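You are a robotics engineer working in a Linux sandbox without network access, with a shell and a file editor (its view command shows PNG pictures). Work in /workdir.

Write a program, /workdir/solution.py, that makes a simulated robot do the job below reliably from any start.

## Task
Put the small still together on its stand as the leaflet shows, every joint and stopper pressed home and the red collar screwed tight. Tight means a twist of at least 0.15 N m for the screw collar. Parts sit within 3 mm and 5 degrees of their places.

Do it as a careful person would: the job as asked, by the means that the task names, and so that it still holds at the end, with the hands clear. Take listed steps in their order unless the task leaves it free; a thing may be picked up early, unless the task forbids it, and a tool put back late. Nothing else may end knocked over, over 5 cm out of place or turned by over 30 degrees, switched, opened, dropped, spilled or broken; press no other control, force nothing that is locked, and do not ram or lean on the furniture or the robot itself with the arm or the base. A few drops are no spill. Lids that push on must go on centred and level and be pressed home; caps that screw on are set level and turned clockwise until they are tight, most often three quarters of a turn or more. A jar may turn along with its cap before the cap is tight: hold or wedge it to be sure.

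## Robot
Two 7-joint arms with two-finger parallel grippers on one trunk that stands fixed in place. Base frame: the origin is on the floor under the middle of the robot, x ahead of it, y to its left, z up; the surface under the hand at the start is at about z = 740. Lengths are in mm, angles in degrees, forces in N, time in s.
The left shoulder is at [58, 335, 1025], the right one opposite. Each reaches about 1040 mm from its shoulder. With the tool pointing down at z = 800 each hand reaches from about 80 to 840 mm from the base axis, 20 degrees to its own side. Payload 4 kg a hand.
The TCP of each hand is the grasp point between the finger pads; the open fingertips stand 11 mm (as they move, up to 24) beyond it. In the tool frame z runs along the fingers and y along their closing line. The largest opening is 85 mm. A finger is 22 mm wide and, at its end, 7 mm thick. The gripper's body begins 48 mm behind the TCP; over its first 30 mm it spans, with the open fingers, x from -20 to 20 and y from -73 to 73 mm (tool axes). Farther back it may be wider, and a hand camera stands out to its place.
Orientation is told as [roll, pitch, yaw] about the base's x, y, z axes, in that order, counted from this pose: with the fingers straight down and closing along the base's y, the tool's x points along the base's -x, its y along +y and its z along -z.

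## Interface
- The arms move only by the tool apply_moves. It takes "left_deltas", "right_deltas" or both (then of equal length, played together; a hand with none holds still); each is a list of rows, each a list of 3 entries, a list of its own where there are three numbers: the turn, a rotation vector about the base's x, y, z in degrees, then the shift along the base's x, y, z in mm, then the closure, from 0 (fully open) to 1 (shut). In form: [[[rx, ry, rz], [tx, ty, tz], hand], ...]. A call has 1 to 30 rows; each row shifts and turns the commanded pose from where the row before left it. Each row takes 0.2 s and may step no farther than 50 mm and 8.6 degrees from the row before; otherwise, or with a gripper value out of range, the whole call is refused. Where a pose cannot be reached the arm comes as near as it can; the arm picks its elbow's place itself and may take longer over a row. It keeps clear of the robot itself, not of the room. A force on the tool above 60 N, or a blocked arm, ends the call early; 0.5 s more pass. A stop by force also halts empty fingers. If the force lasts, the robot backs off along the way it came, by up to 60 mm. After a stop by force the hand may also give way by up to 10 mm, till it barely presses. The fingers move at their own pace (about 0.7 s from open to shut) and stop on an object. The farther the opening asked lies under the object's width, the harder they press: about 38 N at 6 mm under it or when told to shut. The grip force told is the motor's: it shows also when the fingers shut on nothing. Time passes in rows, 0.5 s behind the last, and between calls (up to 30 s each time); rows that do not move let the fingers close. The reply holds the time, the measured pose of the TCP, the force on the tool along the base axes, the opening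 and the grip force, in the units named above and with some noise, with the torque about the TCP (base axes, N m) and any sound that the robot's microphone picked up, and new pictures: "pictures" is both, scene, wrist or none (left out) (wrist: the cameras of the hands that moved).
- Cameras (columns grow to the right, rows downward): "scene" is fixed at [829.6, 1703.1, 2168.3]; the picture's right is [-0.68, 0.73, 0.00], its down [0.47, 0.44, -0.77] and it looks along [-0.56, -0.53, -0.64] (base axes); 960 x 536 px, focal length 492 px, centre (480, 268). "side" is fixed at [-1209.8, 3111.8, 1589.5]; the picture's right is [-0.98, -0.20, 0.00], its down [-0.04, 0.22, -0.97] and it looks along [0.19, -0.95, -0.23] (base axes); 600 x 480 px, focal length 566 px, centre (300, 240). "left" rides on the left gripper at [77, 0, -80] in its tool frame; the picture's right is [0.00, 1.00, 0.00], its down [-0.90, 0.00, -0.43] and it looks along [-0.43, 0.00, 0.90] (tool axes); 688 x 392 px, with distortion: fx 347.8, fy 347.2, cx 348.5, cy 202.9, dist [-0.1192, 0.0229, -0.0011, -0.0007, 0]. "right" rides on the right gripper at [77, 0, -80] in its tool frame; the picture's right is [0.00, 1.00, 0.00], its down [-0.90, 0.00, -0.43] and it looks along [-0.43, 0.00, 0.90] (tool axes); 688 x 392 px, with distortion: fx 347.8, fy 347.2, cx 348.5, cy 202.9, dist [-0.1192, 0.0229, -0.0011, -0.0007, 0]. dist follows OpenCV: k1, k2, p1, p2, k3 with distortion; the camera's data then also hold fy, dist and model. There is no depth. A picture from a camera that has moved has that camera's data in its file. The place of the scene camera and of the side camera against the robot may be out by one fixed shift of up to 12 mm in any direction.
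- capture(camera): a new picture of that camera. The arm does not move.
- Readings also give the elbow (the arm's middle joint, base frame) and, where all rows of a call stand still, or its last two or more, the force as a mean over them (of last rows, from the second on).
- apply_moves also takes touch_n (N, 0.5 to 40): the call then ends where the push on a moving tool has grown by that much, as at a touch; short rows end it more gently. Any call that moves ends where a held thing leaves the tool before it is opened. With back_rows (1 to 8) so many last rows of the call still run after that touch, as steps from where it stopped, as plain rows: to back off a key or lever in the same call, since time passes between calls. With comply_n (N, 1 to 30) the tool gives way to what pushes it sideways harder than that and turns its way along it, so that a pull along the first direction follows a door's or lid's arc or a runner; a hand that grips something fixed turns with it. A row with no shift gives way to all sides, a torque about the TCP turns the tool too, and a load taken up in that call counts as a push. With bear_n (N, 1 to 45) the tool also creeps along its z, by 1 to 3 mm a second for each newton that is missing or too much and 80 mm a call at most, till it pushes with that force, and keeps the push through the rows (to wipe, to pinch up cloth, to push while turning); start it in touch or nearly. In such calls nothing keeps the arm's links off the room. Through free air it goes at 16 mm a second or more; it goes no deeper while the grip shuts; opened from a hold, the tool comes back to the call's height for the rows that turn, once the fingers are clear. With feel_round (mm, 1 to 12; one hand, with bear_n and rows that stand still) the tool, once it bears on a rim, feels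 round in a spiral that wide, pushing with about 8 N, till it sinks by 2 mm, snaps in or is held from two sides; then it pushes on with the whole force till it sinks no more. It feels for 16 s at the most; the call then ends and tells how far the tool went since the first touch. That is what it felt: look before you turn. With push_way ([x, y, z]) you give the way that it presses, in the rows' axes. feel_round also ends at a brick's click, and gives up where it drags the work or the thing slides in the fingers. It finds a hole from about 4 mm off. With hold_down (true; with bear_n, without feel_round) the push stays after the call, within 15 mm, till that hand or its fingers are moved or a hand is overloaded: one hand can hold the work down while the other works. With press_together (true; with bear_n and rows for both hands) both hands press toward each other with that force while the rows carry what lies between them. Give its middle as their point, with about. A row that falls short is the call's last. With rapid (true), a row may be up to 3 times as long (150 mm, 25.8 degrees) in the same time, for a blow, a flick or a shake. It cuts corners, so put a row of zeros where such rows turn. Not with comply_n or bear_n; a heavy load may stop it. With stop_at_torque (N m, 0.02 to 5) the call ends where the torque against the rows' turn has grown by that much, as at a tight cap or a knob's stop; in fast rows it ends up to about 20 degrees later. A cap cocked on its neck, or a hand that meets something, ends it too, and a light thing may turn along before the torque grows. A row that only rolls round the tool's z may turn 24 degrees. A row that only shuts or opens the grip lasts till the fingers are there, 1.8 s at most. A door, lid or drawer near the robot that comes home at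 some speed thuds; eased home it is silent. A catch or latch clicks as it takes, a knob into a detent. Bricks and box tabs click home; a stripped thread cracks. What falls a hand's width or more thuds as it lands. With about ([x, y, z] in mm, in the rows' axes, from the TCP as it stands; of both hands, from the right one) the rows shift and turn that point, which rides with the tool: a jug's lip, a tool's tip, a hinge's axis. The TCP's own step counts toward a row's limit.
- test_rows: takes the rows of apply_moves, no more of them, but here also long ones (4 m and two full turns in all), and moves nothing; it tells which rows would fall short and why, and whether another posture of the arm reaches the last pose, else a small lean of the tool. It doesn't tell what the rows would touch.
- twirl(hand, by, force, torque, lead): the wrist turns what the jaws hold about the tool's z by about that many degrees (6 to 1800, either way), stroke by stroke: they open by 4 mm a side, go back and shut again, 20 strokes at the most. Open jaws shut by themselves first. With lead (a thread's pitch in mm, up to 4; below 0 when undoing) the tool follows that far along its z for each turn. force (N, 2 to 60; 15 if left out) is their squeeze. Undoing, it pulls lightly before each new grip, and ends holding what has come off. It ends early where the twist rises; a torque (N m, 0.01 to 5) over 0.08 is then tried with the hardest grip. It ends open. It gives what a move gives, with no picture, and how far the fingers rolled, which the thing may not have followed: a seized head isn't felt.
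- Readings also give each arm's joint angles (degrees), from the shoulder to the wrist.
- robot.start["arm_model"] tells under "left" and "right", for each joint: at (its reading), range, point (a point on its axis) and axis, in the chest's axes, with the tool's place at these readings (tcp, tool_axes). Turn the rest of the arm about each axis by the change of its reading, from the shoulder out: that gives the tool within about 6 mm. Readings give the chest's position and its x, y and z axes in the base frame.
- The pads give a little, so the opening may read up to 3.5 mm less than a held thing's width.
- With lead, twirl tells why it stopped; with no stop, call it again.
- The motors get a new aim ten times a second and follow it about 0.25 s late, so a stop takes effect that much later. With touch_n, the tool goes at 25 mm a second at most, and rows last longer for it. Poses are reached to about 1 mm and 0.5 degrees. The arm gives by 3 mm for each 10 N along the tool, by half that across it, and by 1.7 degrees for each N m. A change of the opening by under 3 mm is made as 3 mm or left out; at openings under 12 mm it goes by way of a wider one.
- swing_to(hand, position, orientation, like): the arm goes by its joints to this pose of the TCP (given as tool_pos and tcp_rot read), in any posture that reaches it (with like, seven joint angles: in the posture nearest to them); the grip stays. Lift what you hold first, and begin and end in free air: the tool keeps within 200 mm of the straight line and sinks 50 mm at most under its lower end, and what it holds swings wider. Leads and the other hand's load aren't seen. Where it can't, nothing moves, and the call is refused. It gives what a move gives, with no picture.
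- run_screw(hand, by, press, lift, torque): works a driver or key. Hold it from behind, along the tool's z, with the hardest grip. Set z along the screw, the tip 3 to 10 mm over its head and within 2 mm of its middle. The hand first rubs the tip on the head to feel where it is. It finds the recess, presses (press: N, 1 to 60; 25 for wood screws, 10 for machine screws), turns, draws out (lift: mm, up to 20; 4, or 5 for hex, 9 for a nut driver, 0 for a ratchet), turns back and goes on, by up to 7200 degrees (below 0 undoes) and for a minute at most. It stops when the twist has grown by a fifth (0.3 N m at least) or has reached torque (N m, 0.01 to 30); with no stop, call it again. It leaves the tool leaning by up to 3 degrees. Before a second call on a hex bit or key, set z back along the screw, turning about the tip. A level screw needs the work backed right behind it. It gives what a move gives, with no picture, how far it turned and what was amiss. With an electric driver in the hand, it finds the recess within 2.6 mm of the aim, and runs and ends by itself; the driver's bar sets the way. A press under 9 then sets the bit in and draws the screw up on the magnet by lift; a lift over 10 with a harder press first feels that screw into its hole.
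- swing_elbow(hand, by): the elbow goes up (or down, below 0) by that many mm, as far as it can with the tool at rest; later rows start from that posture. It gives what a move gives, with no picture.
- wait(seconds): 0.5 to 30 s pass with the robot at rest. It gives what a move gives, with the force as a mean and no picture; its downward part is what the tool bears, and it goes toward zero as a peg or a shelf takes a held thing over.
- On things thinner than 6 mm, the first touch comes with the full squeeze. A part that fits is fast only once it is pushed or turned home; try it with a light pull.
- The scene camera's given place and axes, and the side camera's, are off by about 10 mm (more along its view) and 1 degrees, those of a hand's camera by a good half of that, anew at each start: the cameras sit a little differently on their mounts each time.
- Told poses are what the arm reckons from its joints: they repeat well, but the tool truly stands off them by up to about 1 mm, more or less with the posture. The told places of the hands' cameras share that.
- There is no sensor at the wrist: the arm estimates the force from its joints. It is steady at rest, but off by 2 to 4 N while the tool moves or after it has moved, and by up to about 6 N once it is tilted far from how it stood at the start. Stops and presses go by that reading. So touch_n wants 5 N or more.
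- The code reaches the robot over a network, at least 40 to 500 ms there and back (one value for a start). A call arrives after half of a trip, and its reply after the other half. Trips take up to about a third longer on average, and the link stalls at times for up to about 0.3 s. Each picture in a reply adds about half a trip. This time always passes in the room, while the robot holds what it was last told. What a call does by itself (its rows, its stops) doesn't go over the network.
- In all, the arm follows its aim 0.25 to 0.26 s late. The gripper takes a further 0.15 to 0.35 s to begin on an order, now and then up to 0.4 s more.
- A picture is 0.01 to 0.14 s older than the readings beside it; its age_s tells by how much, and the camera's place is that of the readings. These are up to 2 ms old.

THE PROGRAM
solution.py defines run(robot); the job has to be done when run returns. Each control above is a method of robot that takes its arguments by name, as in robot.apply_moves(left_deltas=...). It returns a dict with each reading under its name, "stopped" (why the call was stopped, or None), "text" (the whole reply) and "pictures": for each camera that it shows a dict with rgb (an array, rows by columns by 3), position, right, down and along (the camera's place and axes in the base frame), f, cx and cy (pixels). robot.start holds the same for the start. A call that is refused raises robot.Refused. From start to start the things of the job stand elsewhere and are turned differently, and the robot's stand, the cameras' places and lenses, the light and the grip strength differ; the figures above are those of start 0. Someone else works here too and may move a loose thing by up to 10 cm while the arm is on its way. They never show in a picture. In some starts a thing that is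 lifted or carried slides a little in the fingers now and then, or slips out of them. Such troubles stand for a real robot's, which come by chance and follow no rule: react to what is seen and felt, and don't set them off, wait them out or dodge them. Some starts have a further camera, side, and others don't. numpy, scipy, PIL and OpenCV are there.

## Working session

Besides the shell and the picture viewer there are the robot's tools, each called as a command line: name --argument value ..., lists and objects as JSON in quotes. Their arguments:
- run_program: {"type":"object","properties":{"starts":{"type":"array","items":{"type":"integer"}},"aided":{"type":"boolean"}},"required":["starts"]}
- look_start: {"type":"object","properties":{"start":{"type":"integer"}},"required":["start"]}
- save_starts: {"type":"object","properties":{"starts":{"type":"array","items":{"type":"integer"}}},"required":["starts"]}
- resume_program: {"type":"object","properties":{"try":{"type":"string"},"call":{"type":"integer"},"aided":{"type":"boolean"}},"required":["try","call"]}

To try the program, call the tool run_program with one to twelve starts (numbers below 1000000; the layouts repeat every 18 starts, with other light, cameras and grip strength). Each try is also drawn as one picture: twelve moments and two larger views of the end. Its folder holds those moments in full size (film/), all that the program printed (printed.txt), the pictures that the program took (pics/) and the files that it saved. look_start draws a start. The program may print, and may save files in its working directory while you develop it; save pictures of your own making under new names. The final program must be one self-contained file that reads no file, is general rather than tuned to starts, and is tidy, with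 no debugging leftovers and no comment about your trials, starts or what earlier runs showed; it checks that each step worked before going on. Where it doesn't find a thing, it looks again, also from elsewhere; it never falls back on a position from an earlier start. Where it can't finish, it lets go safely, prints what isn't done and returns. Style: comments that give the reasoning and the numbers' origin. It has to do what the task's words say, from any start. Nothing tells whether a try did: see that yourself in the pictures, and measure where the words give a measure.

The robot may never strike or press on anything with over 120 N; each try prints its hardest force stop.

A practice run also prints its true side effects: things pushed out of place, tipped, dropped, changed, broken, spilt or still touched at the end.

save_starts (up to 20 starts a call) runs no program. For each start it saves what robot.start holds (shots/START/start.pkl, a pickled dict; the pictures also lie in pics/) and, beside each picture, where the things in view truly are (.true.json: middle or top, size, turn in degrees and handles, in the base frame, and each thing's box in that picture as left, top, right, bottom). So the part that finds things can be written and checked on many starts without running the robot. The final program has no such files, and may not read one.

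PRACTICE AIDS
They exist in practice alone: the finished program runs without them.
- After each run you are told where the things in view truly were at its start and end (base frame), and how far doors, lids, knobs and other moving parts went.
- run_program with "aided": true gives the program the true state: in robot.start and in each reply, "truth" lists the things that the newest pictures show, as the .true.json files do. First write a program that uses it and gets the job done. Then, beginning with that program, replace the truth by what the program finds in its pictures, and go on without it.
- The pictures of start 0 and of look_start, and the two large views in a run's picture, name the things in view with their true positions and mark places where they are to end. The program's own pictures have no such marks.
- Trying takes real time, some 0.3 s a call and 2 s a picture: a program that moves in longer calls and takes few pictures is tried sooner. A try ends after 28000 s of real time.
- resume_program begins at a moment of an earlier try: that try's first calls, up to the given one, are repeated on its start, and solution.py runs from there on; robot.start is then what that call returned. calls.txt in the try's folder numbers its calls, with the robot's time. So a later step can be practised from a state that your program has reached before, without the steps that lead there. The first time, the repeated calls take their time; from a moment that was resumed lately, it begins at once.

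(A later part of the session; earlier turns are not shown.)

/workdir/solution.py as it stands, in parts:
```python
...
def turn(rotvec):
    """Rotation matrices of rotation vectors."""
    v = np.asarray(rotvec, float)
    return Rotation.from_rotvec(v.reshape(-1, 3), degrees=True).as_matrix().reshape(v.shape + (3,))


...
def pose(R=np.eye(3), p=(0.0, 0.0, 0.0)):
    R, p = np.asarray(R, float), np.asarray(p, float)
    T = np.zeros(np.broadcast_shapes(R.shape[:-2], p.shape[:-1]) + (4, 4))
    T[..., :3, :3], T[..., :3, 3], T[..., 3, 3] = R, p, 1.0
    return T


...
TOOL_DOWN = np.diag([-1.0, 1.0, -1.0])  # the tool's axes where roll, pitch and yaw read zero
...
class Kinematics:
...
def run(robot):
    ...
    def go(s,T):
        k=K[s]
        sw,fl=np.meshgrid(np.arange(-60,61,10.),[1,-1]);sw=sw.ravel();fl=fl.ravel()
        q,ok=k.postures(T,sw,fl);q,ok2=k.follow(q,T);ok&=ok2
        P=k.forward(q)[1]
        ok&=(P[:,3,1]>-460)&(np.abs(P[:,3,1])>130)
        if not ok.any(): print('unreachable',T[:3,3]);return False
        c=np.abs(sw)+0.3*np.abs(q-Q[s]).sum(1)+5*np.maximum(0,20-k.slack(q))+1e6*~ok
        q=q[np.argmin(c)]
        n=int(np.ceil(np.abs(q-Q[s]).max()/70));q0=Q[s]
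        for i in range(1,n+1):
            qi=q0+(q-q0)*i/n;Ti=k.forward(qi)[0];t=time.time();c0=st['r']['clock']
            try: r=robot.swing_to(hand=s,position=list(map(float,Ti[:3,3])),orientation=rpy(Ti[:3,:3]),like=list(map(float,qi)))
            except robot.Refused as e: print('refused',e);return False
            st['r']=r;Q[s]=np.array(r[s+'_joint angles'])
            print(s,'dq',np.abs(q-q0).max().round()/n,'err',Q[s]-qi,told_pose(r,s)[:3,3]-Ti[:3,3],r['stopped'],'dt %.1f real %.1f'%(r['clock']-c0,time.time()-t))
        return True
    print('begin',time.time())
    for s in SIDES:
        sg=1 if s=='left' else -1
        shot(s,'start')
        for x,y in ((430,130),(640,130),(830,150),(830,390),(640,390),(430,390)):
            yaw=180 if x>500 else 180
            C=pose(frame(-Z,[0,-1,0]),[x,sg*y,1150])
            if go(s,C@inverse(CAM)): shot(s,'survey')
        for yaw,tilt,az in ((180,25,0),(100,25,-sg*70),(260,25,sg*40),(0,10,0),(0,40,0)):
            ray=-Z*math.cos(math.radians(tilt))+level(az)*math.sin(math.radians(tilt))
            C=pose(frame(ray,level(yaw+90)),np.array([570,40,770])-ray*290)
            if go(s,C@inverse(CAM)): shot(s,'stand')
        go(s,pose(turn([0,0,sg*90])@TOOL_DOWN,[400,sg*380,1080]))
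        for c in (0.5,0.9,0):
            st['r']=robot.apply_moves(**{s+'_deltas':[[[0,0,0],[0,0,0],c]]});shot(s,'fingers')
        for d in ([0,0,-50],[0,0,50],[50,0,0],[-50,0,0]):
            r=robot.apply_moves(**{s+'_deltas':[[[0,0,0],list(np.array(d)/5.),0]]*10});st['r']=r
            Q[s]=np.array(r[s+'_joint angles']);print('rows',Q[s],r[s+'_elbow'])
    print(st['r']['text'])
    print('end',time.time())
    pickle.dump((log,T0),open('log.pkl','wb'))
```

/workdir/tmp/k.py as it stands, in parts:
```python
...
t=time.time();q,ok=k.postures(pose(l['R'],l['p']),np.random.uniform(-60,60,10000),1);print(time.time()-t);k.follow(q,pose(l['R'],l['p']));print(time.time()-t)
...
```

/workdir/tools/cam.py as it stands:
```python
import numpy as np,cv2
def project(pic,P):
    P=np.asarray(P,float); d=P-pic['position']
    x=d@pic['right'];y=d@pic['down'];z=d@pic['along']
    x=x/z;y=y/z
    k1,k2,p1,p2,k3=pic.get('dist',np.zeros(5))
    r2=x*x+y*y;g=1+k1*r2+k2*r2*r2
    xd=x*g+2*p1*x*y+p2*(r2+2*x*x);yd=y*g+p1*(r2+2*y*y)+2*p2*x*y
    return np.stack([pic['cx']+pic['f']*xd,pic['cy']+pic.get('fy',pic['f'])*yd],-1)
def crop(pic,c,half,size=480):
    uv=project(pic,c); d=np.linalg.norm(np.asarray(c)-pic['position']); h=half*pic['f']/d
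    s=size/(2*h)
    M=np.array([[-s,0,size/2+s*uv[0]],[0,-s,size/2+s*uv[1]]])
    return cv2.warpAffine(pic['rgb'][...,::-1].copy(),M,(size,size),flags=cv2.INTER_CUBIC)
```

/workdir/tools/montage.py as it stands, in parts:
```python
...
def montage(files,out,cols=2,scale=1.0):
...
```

run_program --starts '[0,5]' --aided true

```text
start 0: the program ran to its end; ended at 158 s after 80 calls; force stops 0; side effects: none; picture: runs/005_start0/film.png
truly, at the start (base frame, mm): heating block middle [490.0, 261.0, 760.0], turned -61.0 degrees; boiling flask middle [394.0, 89.0, 781.0], turned -167.0 degrees; copper gauze roll middle [655.0, 357.0, 788.0], turned -90.0 degrees; lagging sleeve middle [445.0, 388.0, 772.0], turned -128.0 degrees; cork mat middle [464.0, -322.0, 744.0], turned 90.0 degrees; cooling block middle [649.0, 62.0, 759.0], turned -50.0 degrees; graduated receiver middle [448.0, -227.0, 774.0], turned -18.0 degrees; sealing bush middle [637.0, -264.0, 773.0], turned -95.0 degrees; stem thermometer middle [629.0, -363.0, 796.0], turned -95.0 degrees; fractionating column middle [607.0, 213.0, 755.0], turned -85.0 degrees; vent adaptor middle [498.0, -10.0, 770.0], turned 8.0 degrees; coil condenser middle [524.0, -450.0, 753.0], turned -36.0 degrees; drying tube middle [757.0, -388.0, 751.0], turned -37.0 degrees; vent plug middle [694.0, -84.0, 749.0], turned -67.0 degrees; still bridge middle [756.0, 270.0, 752.0], turned 11.0 degrees; screw collar middle [633.0, -314.0, 777.0], turned -95.0 degrees
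truly, at the end (base frame, mm): heating block middle [490.0, 261.0, 760.0], turned -61.0 degrees; boiling flask middle [394.0, 89.0, 781.0], turned -167.0 degrees; copper gauze roll middle [655.0, 357.0, 788.0], turned -90.0 degrees; lagging sleeve middle [445.0, 388.0, 772.0], turned -128.0 degrees; cork mat middle [464.0, -322.0, 744.0], turned 90.0 degrees; cooling block middle [649.0, 62.0, 759.0], turned -50.0 degrees; graduated receiver middle [448.0, -227.0, 774.0], turned -18.0 degrees; sealing bush middle [637.0, -264.0, 773.0], turned -95.0 degrees; stem thermometer middle [629.0, -363.0, 796.0], turned -95.0 degrees; fractionating column middle [607.0, 213.0, 755.0], turned -85.0 degrees; vent adaptor middle [498.0, -10.0, 770.0], turned 8.0 degrees; coil condenser middle [524.0, -450.0, 753.0], turned -36.0 degrees; drying tube middle [757.0, -388.0, 751.0], turned -37.0 degrees; still bridge middle [756.0, 270.0, 752.0], turned 11.0 degrees; screw collar middle [633.0, -314.0, 777.0], turned -95.0 degrees; joint stopper middle [511.0, -192.0, 751.0], turned 154.0 degrees
.8
right dq 24.0 err [-0.8  0.1 -2.  -0.3  1.8  0.2 -0.7] [-0.  -1.  -0.4] None dt 2.1 real 1.4
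right dq 46.0 err [-0.6 -0.  -0.9  0.   0.4 -0.1 -0.6] [0.2 0.3 0.6] None dt 2.8 real 1.8
right dq 65.5 err [ 2.  -1.   2.8 -0.1 -1.6  0.2  1.2] [ 0.2 -0.1 -0.3] None dt 3.7 real 2.3
right dq 65.5 err [ 5.4  1.3  3.4 -0.2  3.1  0.6 -3.5] [ 0.2 -0.  -0.2] None dt 3.6 real 3.3
right dq 62.0 err [-0.2 -2.   1.6 -0.  -2.6 -1.4  2.7] [-0.1  0.5  0.1] None dt 3.6 real 2.3
right dq 62.0 err [-0.9  1.  -1.8 -0.4  0.6  1.3 -0.6] [ 0.4  0.1 -0.1] None dt 3.4 real 3.2
right dq 62.0 err [ 0.   0.1 -0.2  0.  -0.1  0.2 -0.1] [-0.7  0.3 -0.5] None dt 3.6 real 2.2
right dq 38.0 err [ 1.  -0.1  1.5 -0.  -0.7 -0.5  0.4] [ 0.4  0.  -0.2] None dt 2.8 real 1.7
right dq 38.0 err [ 0.5 -0.1  0.6  0.2 -0.2 -0.3  0.3] [-0.2 -0.1  0.4] None dt 2.6 real 1.6
right dq 53.666666666666664 err [-0.3 -0.1 -0.5  0.2  0.3 -0.2 -0.3] [ 0.3 -0.2  0.5] None dt 3.6 real 1.8
right dq 53.666666666666664 err [-0.6 -0.  -1.1  0.1  1.1 -0.1 -1.1] [-0.1 -0.1 -0.1] None dt 3.4 real 2.9
right dq 53.666666666666664 err [-1.   0.  -1.8  0.1  1.9  0.  -1.9] [ 0.   0.4 -0. ] None dt 3.4 real 1.9
unreachable [572.5  40.  957.9]
right dq 47.5 err [ 0.1  0.1  0.2 -0.2 -0.3  0.2  0.1] [ 0.1  0.2 -0.1] None dt 3.1 real 1.7
right dq 47.5 err [-2.4  0.2 -3.7 -0.2  2.3  0.5 -1.7] [0.1 0.4 0.2] None dt 3.1 real 1.7
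right dq 53.0 err [ 2.3 -0.1  2.4  0.  -0.1  0.  -0.2] [-0.4  0.3  0.3] None dt 3.2 real 2.3
rows [ -6.5   9.3   2.2 109.4  -0.3  61.5  99. ] [127.0, -343.0, 1440.1]
rows [-6.5  4.5  2.1 95.5  0.  80.  98.8] [91.8, -338.9, 1443.9]
rows [-5.4 18.1  1.7 78.4 -0.4 83.7 97.2] [189.8, -348.2, 1425.0]
rows [-7.1  4.6  1.6 95.5  0.  79.9 98.9] [92.9, -339.9, 1443.9]
clock: 158.3
left_tool_pos: [400.3, 380.4, 1080.0]
left_tcp_rot: [0.1, 0.0, 89.9]
left_wrist_force: [0.3, -0.8, -1.2]
left_torque: [0.21, -0.04, -0.12]
left_finger_gap: 84.9
left_grip_force: 0.2
left_joint angles: [60.7, 24.3, 99.3, 96.9, 156.1, -87.5, -49.3]
left_elbow: [159.1, 180.0, 1405.9]
right_tool_pos: [400.0, -380.5, 1079.7]
right_tcp_rot: [0.0, -0.1, -89.9]
right_wrist_force: [1.3, 0.9, 0.6]
right_torque: [0.37, 0.17, 0.04]
right_finger_gap: 85.1
right_grip_force: 0.1
right_joint angles: [-7.1, 4.6, 1.6, 95.5, 0.0, 79.9, 98.9]
right_elbow: [92.9, -339.9, 1443.9]
right joints allow a turn about the tool's z of: [270.0, -70.0]
chest position: [-0.1, 0.1, 1024.8]
chest axes: [[1.0, 0.0, 0.0], [0.0, 1.0, 0.0], [0.0, 0.0, 1.0]]
end 1798278096.3845322

start 5: the program ran to its end; ended at 160 s after 80 calls; force stops 0; side effects: none; picture: runs/005_start5/film.png
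truly, at the start (base frame, mm): heating block middle [499.0, 104.0, 760.0], turned 22.0 degrees; boiling flask middle [594.0, 300.0, 781.0], turned -49.0 degrees; copper gauze roll middle [678.0, 458.0, 788.0], turned -84.0 degrees; lagging sleeve middle [509.0, 448.0, 772.0], turned 71.0 degrees; cork mat middle [491.0, -172.0, 744.0], turned -115.0 degrees; cooling block middle [480.0, -41.0, 759.0], turned 12.0 degrees; graduated receiver middle [582.0, -369.0, 774.0], turned -56.0 degrees; sealing bush middle [698.0, -226.0, 773.0], turned -87.0 degrees; stem thermometer middle [704.0, -326.0, 796.0], turned -87.0 degrees; fractionating column middle [733.0, 160.0, 755.0], turned -107.0 degrees; vent adaptor middle [870.0, -281.0, 751.0], turned 94.0 degrees; coil condenser middle [620.0, -95.0, 754.0], turned 121.0 degrees; drying tube middle [704.0, -429.0, 751.0], turned 106.0 degrees; vent plug middle [642.0, -378.0, 749.0], turned -109.0 degrees; still bridge middle [655.0, 166.0, 777.0], turned -89.0 degrees; screw collar middle [701.0, -276.0, 777.0], turned -87.0 degrees
truly, at the end (base frame, mm): heating block middle [449.0, 163.0, 760.0], turned 24.0 degrees; boiling flask middle [594.0, 300.0, 781.0], turned -49.0 degrees; copper gauze roll middle [678.0, 458.0, 788.0], turned -84.0 degrees; lagging sleeve middle [509.0, 448.0, 772.0], turned 71.0 degrees; cork mat middle [491.0, -172.0, 744.0], turned -115.0 degrees; cooling block middle [480.0, -41.0, 759.0], turned 12.0 degrees; graduated receiver middle [582.0, -369.0, 774.0], turned -56.0 degrees; stem thermometer middle [704.0, -326.0, 796.0], turned -87.0 degrees; fractionating column middle [733.0, 160.0, 755.0], turned -107.0 degrees; vent adaptor middle [870.0, -281.0, 751.0], turned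 94.0 degrees; coil condenser middle [620.0, -95.0, 754.0], turned 121.0 degrees; drying tube middle [704.0, -429.0, 751.0], turned 106.0 degrees; vent plug middle [642.0, -378.0, 749.0], turned -109.0 degrees; still bridge middle [655.0, 166.0, 777.0], turned -89.0 degrees; screw collar middle [701.0, -276.0, 777.0], turned -87.0 degrees; long glassware rack middle [684.0, 403.0, 753.0], turned -84.0 degrees
.9
right dq 24.0 err [-0.6  0.2 -1.6 -0.2  1.4  0.1 -0.4] [ 0.2  0.2 -0.2] None dt 2.1 real 1.4
right dq 46.0 err [-1.2  0.  -1.6  0.   0.9 -0.1 -0.5] [-0.2 -0.5  0.2] None dt 2.9 real 1.8
right dq 65.0 err [ 1.4 -1.1  2.6  0.1 -2.4 -0.2  2.4] [-0.4  0.2 -0.2] None dt 3.8 real 2.4
right dq 65.0 err [ 5.8  1.4  3.6 -0.3  3.2  0.8 -3.7] [ 0.3 -0.   0.1] None dt 3.6 real 2.2
right dq 62.0 err [-0.3 -1.8  1.5  0.1 -2.5 -1.6  2.5] [-0.2 -0.6 -0. ] None dt 3.7 real 2.3
right dq 62.0 err [-0.9  0.8 -1.6 -0.2  0.7  1.  -0.5] [ 0.2  0.2 -0.4] None dt 3.5 real 2.5
right dq 62.0 err [ 0.3  0.1  0.1 -0.2 -0.4  0.1  0.2] [-0.2  0.4 -0.1] None dt 3.6 real 2.7
right dq 38.0 err [ 1.1 -0.1  1.6  0.2 -0.7 -0.9  0.5] [ 0.   0.4 -0.1] None dt 2.8 real 2.1
right dq 38.0 err [-0.5  0.  -0.8 -0.   0.6 -0.  -0.1] [0.1 0.  0.4] None dt 2.7 real 2.1
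right dq 53.666666666666664 err [ 0.  -0.   0.  -0.  -0.1  0.  -0.1] [-0.2 -0.5  0.4] None dt 3.5 real 1.8
right dq 53.666666666666664 err [-0.1  0.1 -0.3 -0.2  0.3  0.3 -0.1] [ 0.2 -0.3 -0. ] None dt 3.5 real 2.1
right dq 53.666666666666664 err [-0.7 -0.  -1.  -0.   0.8  0.1 -0.8] [0.1 0.1 0.6] None dt 3.4 real 3.0
unreachable [572.5  40.  957.9]
right dq 47.0 err [-0.  -0.  -0.2  0.1  0.3 -0.1 -0.5] [0.  0.3 0.1] None dt 3.3 real 2.0
right dq 47.0 err [-2.1  0.  -3.4  0.2  2.5 -0.1 -2.3] [-0.4 -0.1 -0.1] None dt 3.1 real 2.0
right dq 54.0 err [ 4.1 -0.1  4.6  0.1 -0.5  0.   0.7] [-0.4 -0.3 -0.1] None dt 3.3 real 1.8
rows [ -8.6   9.4   0.  109.2  -0.1  61.6  98.8] [126.8, -345.9, 1439.9]
rows [-8.6  4.7  0.1 95.2 -0.1 80.1 98.8] [92.9, -340.1, 1444.0]
rows [-7.  18.2 -0.4 78.2  0.  83.7 96.8] [189.8, -351.1, 1423.8]
rows [-9.1  4.6 -0.4 95.4  0.  80.  98.8] [92.0, -340.9, 1443.9]
clock: 159.6
left_tool_pos: [400.1, 380.3, 1079.9]
left_tcp_rot: [0.0, -0.1, 90.2]
left_wrist_force: [1.8, -1.2, -0.1]
left_torque: [0.21, 0.25, -0.05]
left_finger_gap: 84.8
left_grip_force: 0.1
left_joint angles: [60.8, 24.6, 99.7, 97.0, 155.8, -87.6, -49.2]
left_elbow: [159.1, 178.0, 1405.0]
right_tool_pos: [399.6, -380.1, 1080.3]
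right_tcp_rot: [0.0, 0.1, -89.9]
right_wrist_force: [-0.5, -0.2, -1.7]
right_torque: [0.1, -0.07, -0.07]
right_finger_gap: 85.1
right_grip_force: 0.0
right_joint angles: [-9.1, 4.6, -0.4, 95.4, 0.0, 80.0, 98.8]
right_elbow: [92.0, -340.9, 1443.9]
right joints allow a turn about the tool's z of: [270.0, -70.0]
chest position: [0.1, 0.1, 1024.8]
chest axes: [[1.0, 0.0, 0.0], [0.0, 1.0, 0.0], [0.0, 0.0, 1.0]]
end 1798278096.1773834
```

```bash
cd /workdir; ls runs; grep -E "begin|end" runs/00[56]*/printed.txt; head -60 runs/005*/printed.txt | cut -c1-200
```

```text
002_start0
003_start0
004_start0
005_start0
005_start5
runs/005_start0/printed.txt:begin 1798277954.0802548
runs/005_start0/printed.txt:end 1798278096.3845322
runs/005_start5/printed.txt:begin 1798277954.0991628
runs/005_start5/printed.txt:end 1798278096.1773834
==> runs/005_start0/printed.txt <==
begin 1798277954.0802548
left dq 69.66666666666667 err [ 0.8 -0.8  1.8  0.1 -1.1 -0.5  0.9] [-0.2  0.1 -0.6] None dt 4.4 real 1.8
left dq 69.66666666666667 err [ 0.8 -0.7  1.6 -0.1 -1.2 -0.2  1. ] [-0.   0.1  0.7] None dt 4.2 real 1.9
left dq 69.66666666666667 err [ 3.7 -1.   4.8 -0.2 -1.8 -0.4  1.9] [ 0.4 -0.1 -0.3] None dt 4.3 real 2.6
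left dq 54.0 err [ 0.7 -0.2  1.1  0.2 -0.7 -0.3  0.2] [-0.4 -0.3  0.1] None dt 3.2 real 1.6
left dq 46.0 err [-0.   0.  -0.3 -0.1  0.4  0.2 -0.3] [-0.3 -0.4 -0.1] None dt 2.9 real 1.4
left dq 24.0 err [ 0.  -0.1 -0.2  0.2  0.4 -0.3 -0.4] [ 0.3 -0.5 -0.9] None dt 2.8 real 1.2
left dq 45.0 err [-1.9 -0.  -2.6  0.2  1.  -0.4 -0.5] [ 0.3 -0.4  0.4] None dt 2.9 real 1.4
left dq 64.5 err [ 1.2 -0.8  2.1  0.2 -1.8 -0.3  1.8] [ 0.2 -0.9 -0.5] None dt 3.7 real 2.0
left dq 64.5 err [ 5.2  1.4  2.8 -0.1  3.5  0.5 -4.1] [ 0.4 -0.6  0.1] None dt 4.3 real 2.9
left dq 59.333333333333336 err [-0.2 -1.4  1.3 -0.3 -2.4 -1.   2.6] [ 0.2 -0.2  0.5] None dt 3.4 real 2.0
left dq 59.333333333333336 err [ 0.1  0.   0.1 -0.2 -0.4  0.1  0.3] [-0.1  0.1  0.1] None dt 3.4 real 2.5
left dq 59.333333333333336 err [-0.5  0.1 -0.8  0.2  0.3  0.3 -0.2] [-0.3 -0.2 -0. ] None dt 3.3 real 1.9
left dq 53.5 err [ 2.2 -0.2  3.1 -0.1 -3.4 -1.7  3.1] [0.8 0.1 0.1] None dt 3.7 real 2.1
left dq 53.5 err [-1.  -0.1 -1.2  0.2  0.3  0.9 -0.1] [0.1 0.2 0.1] None dt 3.4 real 2.0
unreachable [504.5 -42.7 925.6]
left dq 37.5 err [ 0.4 -0.   0.7 -0.1 -0.3 -0.3  0.4] [ 0.5  0.  -0.2] None dt 2.5 real 1.7
left dq 37.5 err [ 0.2 -0.   0.2  0.2 -0.1  0.1 -0.1] [-0.6 -0.3 -0.4] None dt 2.3 real 1.6
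left dq 62.0 err [ 0.9  0.1  1.1  0.1 -0.5 -0.   0.3] [-0.3 -0.3  0. ] None dt 3.7 real 2.4
left dq 60.0 err [-0.1  0.2  0.2 -0.2 -0.1 -0.3  0.3] [0.6 0.1 0.5] None dt 3.5 real 2.2
rows [ 54.2  29.6  91.  111.  148.9 -72.4 -42.6] [194.9, 163.9, 1387.0]
rows [ 61.   24.8 100.2  97.  155.6 -87.9 -48.8] [160.1, 176.9, 1404.2]
rows [ 39.2  34.5  83.2  79.9 145.8 -94.6 -50.5] [254.9, 185.1, 1367.9]
rows [ 61.   24.2  99.5  97.1 156.1 -87.4 -49.4] [157.0, 180.8, 1406.0]
right dq 68.66666666666667 err [ 0.3 -0.7  1.2  0.1 -1.  -0.5  1.2] [-0.5 -0.7  0.2] None dt 4.3 real 3.0
right dq 68.66666666666667 err [ 1.6 -1.2  2.7  0.2 -1.3 -0.8  1.6] [-0.   0.1 -0.3] None dt 4.1 real 4.3
right dq 68.66666666666667 err [ 5.4 -1.6  6.9  0.  -2.4 -0.8  2.5] [ 0.2 -0.3 -0. ] None dt 4.2 real 3.6
right dq 51.0 err [ 0.6 -0.1  1.   0.  -0.7 -0.4  0.8] [ 0.6  0.4 -0.1] None dt 3.3 real 2.1
right dq 46.0 err [-0.   0.3  0.1 -0.6 -0.2  0.5  0.1] [-0.   0.3 -0. ] None dt 2.8 real 1.8
right dq 24.0 err [-0.8  0.1 -2.  -0.3  1.8  0.2 -0.7] [-0.  -1.  -0.4] None dt 2.1 real 1.4
right dq 46.0 err [-0.6 -0.  -0.9  0.   0.4 -0.1 -0.6] [0.2 0.3 0.6] None dt 2.8 real 1.8
right dq 65.5 err [ 2.  -1.   2.8 -0.1 -1.6  0.2  1.2] [ 0.2 -0.1 -0.3] None dt 3.7 real 2.3
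right dq 65.5 err [ 5.4  1.3  3.4 -0.2  3.1  0.6 -3.5] [ 0.2 -0.  -0.2] None dt 3.6 real 3.3
right dq 62.0 err [-0.2 -2.   1.6 -0.  -2.6 -1.4  2.7] [-0.1  0.5  0.1] None dt 3.6 real 2.3
right dq 62.0 err [-0.9  1.  -1.8 -0.4  0.6  1.3 -0.6] [ 0.4  0.1 -0.1] None dt 3.4 real 3.2
right dq 62.0 err [ 0.   0.1 -0.2  0.  -0.1  0.2 -0.1] [-0.7  0.3 -0.5] None dt 3.6 real 2.2
right dq 38.0 err [ 1.  -0.1  1.5 -0.  -0.7 -0.5  0.4] [ 0.4  0.  -0.2] None dt 2.8 real 1.7
right dq 38.0 err [ 0.5 -0.1  0.6  0.2 -0.2 -0.3  0.3] [-0.2 -0.1  0.4] None dt 2.6 real 1.6
right dq 53.666666666666664 err [-0.3 -0.1 -0.5  0.2  0.3 -0.2 -0.3] [ 0.3 -0.2  0.5] None dt 3.6 real 1.8
right dq 53.666666666666664 err [-0.6 -0.  -1.1  0.1  1.1 -0.1 -1.1] [-0.1 -0.1 -0.1] None dt 3.4 real 2.9
right dq 53.666666666666664 err [-1.   0.  -1.8  0.1  1.9  0.  -1.9] [ 0.   0.4 -0. ] None dt 3.4 real 1.9
unreachable [572.5  40.  957.9]
right dq 47.5 err [ 0.1  0.1  0.2 -0.2 -0.3  0.2  0.1] [ 0.1  0.2 -0.1] None dt 3.1 real 1.7
right dq 47.5 err [-2.4  0.2 -3.7 -0.2  2.3  0.5 -1.7] [0.1 0.4 0.2] None dt 3.1 real 1.7
right dq 53.0 err [ 2.3 -0.1  2.4  0.  -0.1  0.  -0.2] [-0.4  0.3  0.3] None dt 3.2 real 2.3
rows [ -6.5   9.3   2.2 109.4  -0.3  61.5  99. ] [127.0, -343.0, 1440.1]
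rows [-6.5  4.5  2.1 95.5  0.  80.  98.8] [91.8, -338.9, 1443.9]
rows [-5.4 18.1  1.7 78.4 -0.4 83.7 97.2] [189.8, -348.2, 1425.0]
rows [-7.1  4.6  1.6 95.5  0.  79.9 98.9] [92.9, -339.9, 1443.9]
clock: 158.3
left_tool_pos: [400.3, 380.4, 1080.0]
left_tcp_rot: [0.1, 0.0, 89.9]
left_wrist_force: [0.3, -0.8, -1.2]
left_torque: [0.21, -0.04, -0.12]
left_finger_gap: 84.9
left_grip_force: 0.2
left_joint angles: [60.7, 24.3, 99.3, 96.9, 156.1, -87.5, -49.3]
left_elbow: [159.1, 180.0, 1405.9]
right_tool_pos: [400.0, -380.5, 1079.7]
right_tcp_rot: [0.0, -0.1, -89.9]

==> runs/005_start5/printed.txt <==
begin 1798277954.0991628
left dq 69.0 err [ 0.7 -0.4  1.3  0.1 -0.8 -0.2  0.7] [-0.4 -0.   0.2] None dt 4.4 real 1.9
left dq 69.0 err [ 1.2 -0.6  2.2  0.  -1.1 -0.3  1.2] [0.3 0.2 0.3] None dt 4.2 real 1.9
left dq 69.0 err [ 3.5 -0.9  4.3  0.  -1.2 -0.4  1. ] [ 0.1  0.3 -0.2] None dt 4.2 real 2.4
left dq 54.0 err [ 0.8 -0.   1.1 -0.2 -0.7  0.1  0.4] [-0.  -0.3 -0.2] None dt 3.3 real 1.5
left dq 46.0 err [-0.1  0.4 -0.1 -0.9 -0.1  0.8  0.1] [ 0.6  0.1 -0. ] None dt 3.0 real 1.4
left dq 24.0 err [-0.2  0.2 -0.4 -0.5  0.3  0.4 -0.2] [-0.1  0.3 -0. ] None dt 2.1 real 1.0
left dq 46.0 err [-1.8  0.  -2.4  0.1  1.2 -0.3 -1. ] [-0.1  0.   0.4] None dt 2.9 real 1.4
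left dq 64.5 err [ 1.2 -0.8  2.3 -0.  -1.9 -0.   1.9] [ 0.3  0.4 -0.3] None dt 3.8 real 2.0
left dq 64.5 err [ 5.2  1.5  3.1 -0.1  3.2  0.5 -3.5] [-0.1  0.5  0.1] None dt 3.5 real 2.3
left dq 59.333333333333336 err [-0.7 -1.5  1.3 -0.1 -2.5 -1.5  3.2] [ 0.1  0.1 -0.2] None dt 3.6 real 1.9
left dq 59.333333333333336 err [-0.4  0.1 -0.1 -0.1 -0.3 -0.2  0.2] [ 0.1 -0.3 -0.2] None dt 3.4 real 2.6
left dq 59.333333333333336 err [-0.5 -0.  -0.5 -0.   0.   0.1  0.1] [0.5 0.1 0.2] None dt 3.3 real 1.8
left dq 53.5 err [-0.4  0.  -0.4  0.1 -2.1  0.1  2.3] [-0.   0.4 -0.1] None dt 3.8 real 2.4
left dq 53.5 err [ 0.1 -0.1 -0.  -0.   0.2  0.3 -0.1] [ 0.4 -0.2 -0.2] None dt 3.4 real 2.1
unreachable [504.5 -42.7 925.6]
left dq 37.5 err [ 0.5  0.1  1.  -0.1 -0.6 -0.5  0.3] [ 0.1 -0.  -0.4] None dt 2.5 real 1.6
left dq 37.5 err [ 0.3 -0.2  1.   0.5 -0.6  0.3  0.2] [ 0.2 -0.   0.1] None dt 2.4 real 1.9
left dq 62.0 err [ 0.6  0.3  1.3 -0.  -1.3 -0.4  1.2] [0.2 0.1 0.3] None dt 3.8 real 2.5
left dq 60.0 err [-0.1  0.4  0.4  0.  -0.3 -0.3  0.8] [0.2 0.3 0.1] None dt 3.6 real 2.3
rows [ 54.3  30.   91.4 111.  148.6 -72.6 -42.5] [195.9, 161.9, 1385.9]
rows [ 60.9  25.1 100.5  97.1 155.3 -87.9 -48.6] [161.2, 175.0, 1403.0]
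rows [ 39.4  34.6  83.5  80.  145.7 -94.7 -50.6] [256.0, 183.9, 1368.0]
rows [ 61.   24.5  99.9  97.1 155.9 -87.5 -49.3] [158.2, 179.0, 1405.0]
right dq 66.66666666666667 err [ 1.  -0.9  2.  -0.1 -1.1 -0.4  1.1] [0.4 0.2 0.2] None dt 4.2 real 2.6
right dq 66.66666666666667 err [ 0.6  0.4  0.  -0.2  0.5  0.3 -0.6] [ 0.2  0.4 -0.2] None dt 4.2 real 4.5
right dq 66.66666666666667 err [ 4.9 -1.   5.8 -0.1 -1.4 -0.2  1.3] [-0.1 -0.2  0.2] None dt 4.0 real 3.4
right dq 52.0 err [ 0.9 -0.1  1.2  0.1 -0.5 -0.3  0.4] [-0.   0.4 -0.6] None dt 3.4 real 2.1
right dq 46.0 err [ 0.   0.2  0.  -0.4 -0.1  0.4 -0.1] [ 0.1 -0.2 -0.1] None dt 2.9 real 1.9
right dq 24.0 err [-0.6  0.2 -1.6 -0.2  1.4  0.1 -0.4] [ 0.2  0.2 -0.2] None dt 2.1 real 1.4
right dq 46.0 err [-1.2  0.  -1.6  0.   0.9 -0.1 -0.5] [-0.2 -0.5  0.2] None dt 2.9 real 1.8
right dq 65.0 err [ 1.4 -1.1  2.6  0.1 -2.4 -0.2  2.4] [-0.4  0.2 -0.2] None dt 3.8 real 2.4
right dq 65.0 err [ 5.8  1.4  3.6 -0.3  3.2  0.8 -3.7] [ 0.3 -0.   0.1] None dt 3.6 real 2.2
right dq 62.0 err [-0.3 -1.8  1.5  0.1 -2.5 -1.6  2.5] [-0.2 -0.6 -0. ] None dt 3.7 real 2.3
right dq 62.0 err [-0.9  0.8 -1.6 -0.2  0.7  1.  -0.5] [ 0.2  0.2 -0.4] None dt 3.5 real 2.5
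right dq 62.0 err [ 0.3  0.1  0.1 -0.2 -0.4  0.1  0.2] [-0.2  0.4 -0.1] None dt 3.6 real 2.7
right dq 38.0 err [ 1.1 -0.1  1.6  0.2 -0.7 -0.9  0.5] [ 0.   0.4 -0.1] None dt 2.8 real 2.1
right dq 38.0 err [-0.5  0.  -0.8 -0.   0.6 -0.  -0.1] [0.1 0.  0.4] None dt 2.7 real 2.1
right dq 53.666666666666664 err [ 0.  -0.   0.  -0.  -0.1  0.  -0.1] [-0.2 -0.5  0.4] None dt 3.5 real 1.8
right dq 53.666666666666664 err [-0.1  0.1 -0.3 -0.2  0.3  0.3 -0.1] [ 0.2 -0.3 -0. ] None dt 3.5 real 2.1
right dq 53.666666666666664 err [-0.7 -0.  -1.  -0.   0.8  0.1 -0.8] [0.1 0.1 0.6] None dt 3.4 real 3.0
unreachable [572.5  40.  957.9]
right dq 47.0 err [-0.  -0.  -0.2  0.1  0.3 -0.1 -0.5] [0.  0.3 0.1] None dt 3.3 real 2.0
right dq 47.0 err [-2.1  0.  -3.4  0.2  2.5 -0.1 -2.3] [-0.4 -0.1 -0.1] None dt 3.1 real 2.0
right dq 54.0 err [ 4.1 -0.1  4.6  0.1 -0.5  0.   0.7] [-0.4 -0.3 -0.1] None dt 3.3 real 1.8
rows [ -8.6   9.4   0.  109.2  -0.1  61.6  98.8] [126.8, -345.9, 1439.9]
rows [-8.6  4.7  0.1 95.2 -0.1 80.1 98.8] [92.9, -340.1, 1444.0]
rows [-7.  18.2 -0.4 78.2  0.  83.7 96.8] [189.8, -351.1, 1423.8]
rows [-9.1  4.6 -0.4 95.4  0.  80.  98.8] [92.0, -340.9, 1443.9]
clock: 159.6
left_tool_pos: [400.1, 380.3, 1079.9]
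left_tcp_rot: [0.0, -0.1, 90.2]
left_wrist_force: [1.8, -1.2, -0.1]
left_torque: [0.21, 0.25, -0.05]
left_finger_gap: 84.8
left_grip_force: 0.1
left_joint angles: [60.8, 24.6, 99.7, 97.0, 155.8, -87.6, -49.2]
left_elbow: [159.1, 178.0, 1405.0]
right_tool_pos: [399.6, -380.1, 1080.3]
right_tcp_rot: [0.0, 0.1, -89.9]
```

```bash
cd /workdir; python3 - <<'EOF'
import pickle,numpy as np,sys,cv2
sys.path.insert(0,'tools')
from cam import *;from montage import montage
log,T=pickle.load(open('runs/005_start5/log.pkl','rb'))
print([(i,l['tag']) for i,l in enumerate(log)])
print({n:(t['centre'],t['size'],t['yaw']) for n,t in T.items() if 'rack' in n or 'leaf' in n or 'stop' in n or 'stand' in n})
montage([l['pic']['rgb'][...,::-1].copy() for l in log if l['tag']=='survey'],'tmp/m1.png',3,0.9)
montage([l['pic']['rgb'][...,::-1].copy() for l in log[:14] if l['tag'] in('stand','fingers')][:6],'tmp/m2.png',3,0.9)
EOF
```

```text
[(0, 'start'), (1, 'survey'), (2, 'survey'), (3, 'survey'), (4, 'survey'), (5, 'survey'), (6, 'survey'), (7, 'stand'), (8, 'stand'), (9, 'stand'), (10, 'stand'), (11, 'fingers'), (12, 'fingers'), (13, 'fingers'), (14, 'start'), (15, 'survey'), (16, 'survey'), (17, 'survey'), (18, 'survey'), (19, 'survey'), (20, 'survey'), (21, 'stand'), (22, 'stand'), (23, 'stand'), (24, 'stand'), (25, 'fingers'), (26, 'fingers'), (27, 'fingers')]
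{'joint stopper': ([505.0, -219.0, 751.0], [24.0, 24.0, 31.0], -5.0), 'long glassware rack': ([684.0, 403.0, 753.0], [280.0, 56.0, 26.0], -84.0), 'wide glassware rack': ([733.0, -224.0, 753.0], [250.0, 116.0, 26.0], -87.0), 'leaflet': ([914.0, 62.0, 873.0], [420.0, 193.0, 265.0], -90.0)}
```

View /workdir/tmp/m1.png

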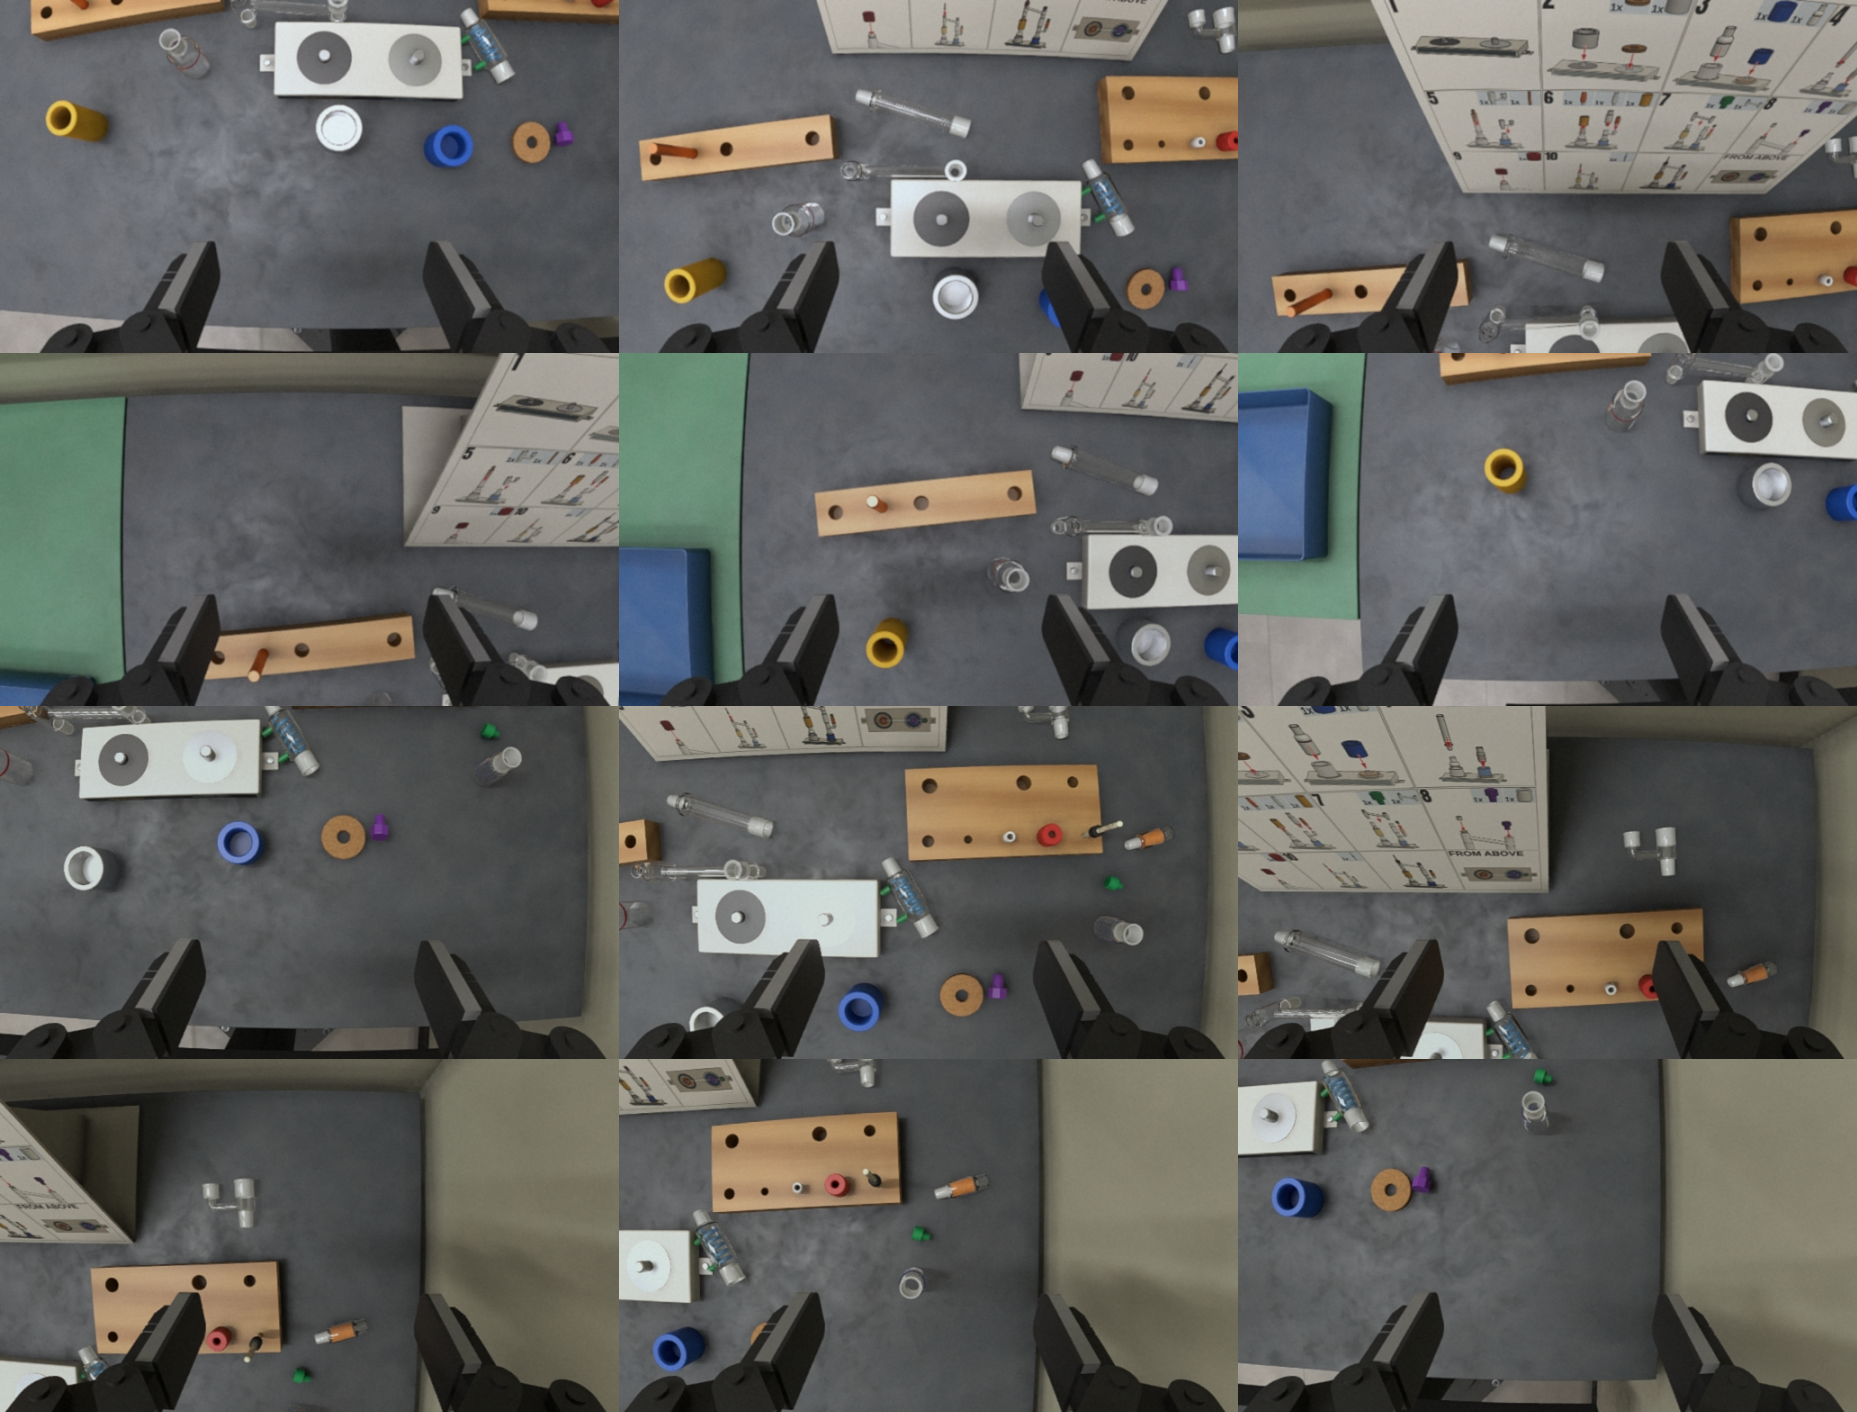

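View /workdir/tmp/m2.png

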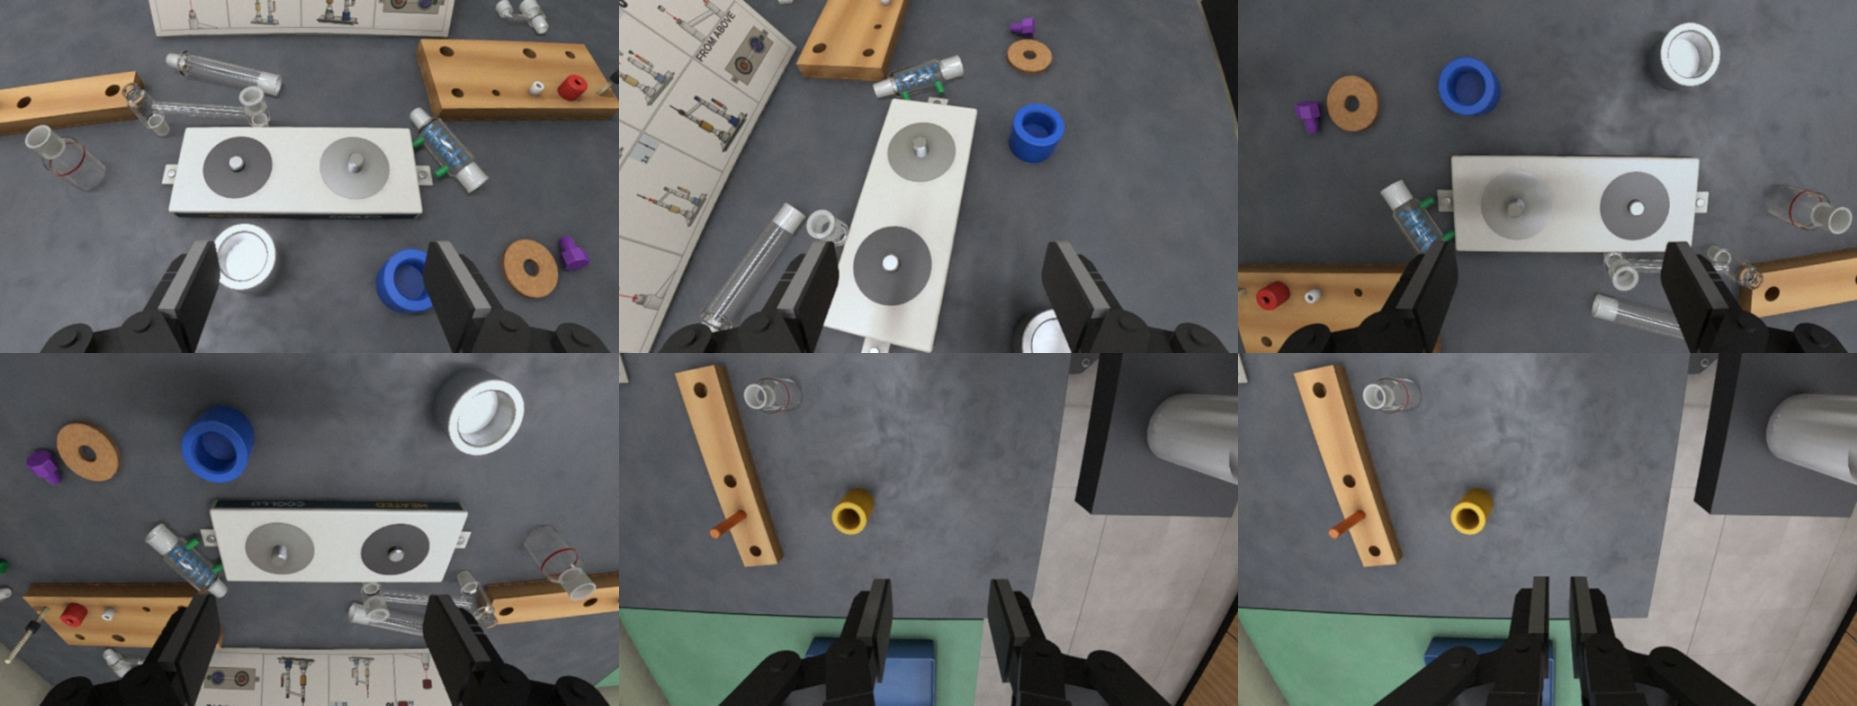

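```bash
cd /workdir; python3 - <<'EOF'
s=open('solution.py').read()
s=s.replace("            print(s,'dq'","            if r['stopped']: print(s,'dq'")
s=s.replace("print('unreachable',T[:3,3]);","")
s=s.replace("(830,390),(640,390),(430,390)","(830,370),(640,370),(430,370)")
s=s.replace("((180,25,0),(100,25,-sg*70),(260,25,sg*40),(0,10,0),(0,40,0))","((180,10,0),(180,40,0),(180+sg*80,25,-sg*50),(180-sg*80,25,-sg*20),(0,15,0),(0,40,0))").replace("ray*290","ray*260")
s=s.replace("go(s,pose(turn([0,0,sg*90])@TOOL_DOWN,[400,sg*380,1080]))","go(s,pose(TOOL_DOWN,[400,sg*340,1050]))")
s=s.replace("for c in (0.5,0.9,0)","for c in (0.4,0.8,0)")
a=s.index("        for d in ([0,0,-50]");b=s.index("    print('end'")
s=s[:a]+s[b:]
open('solution.py','w').write(s)
EOF
```

```text
(no output)
```

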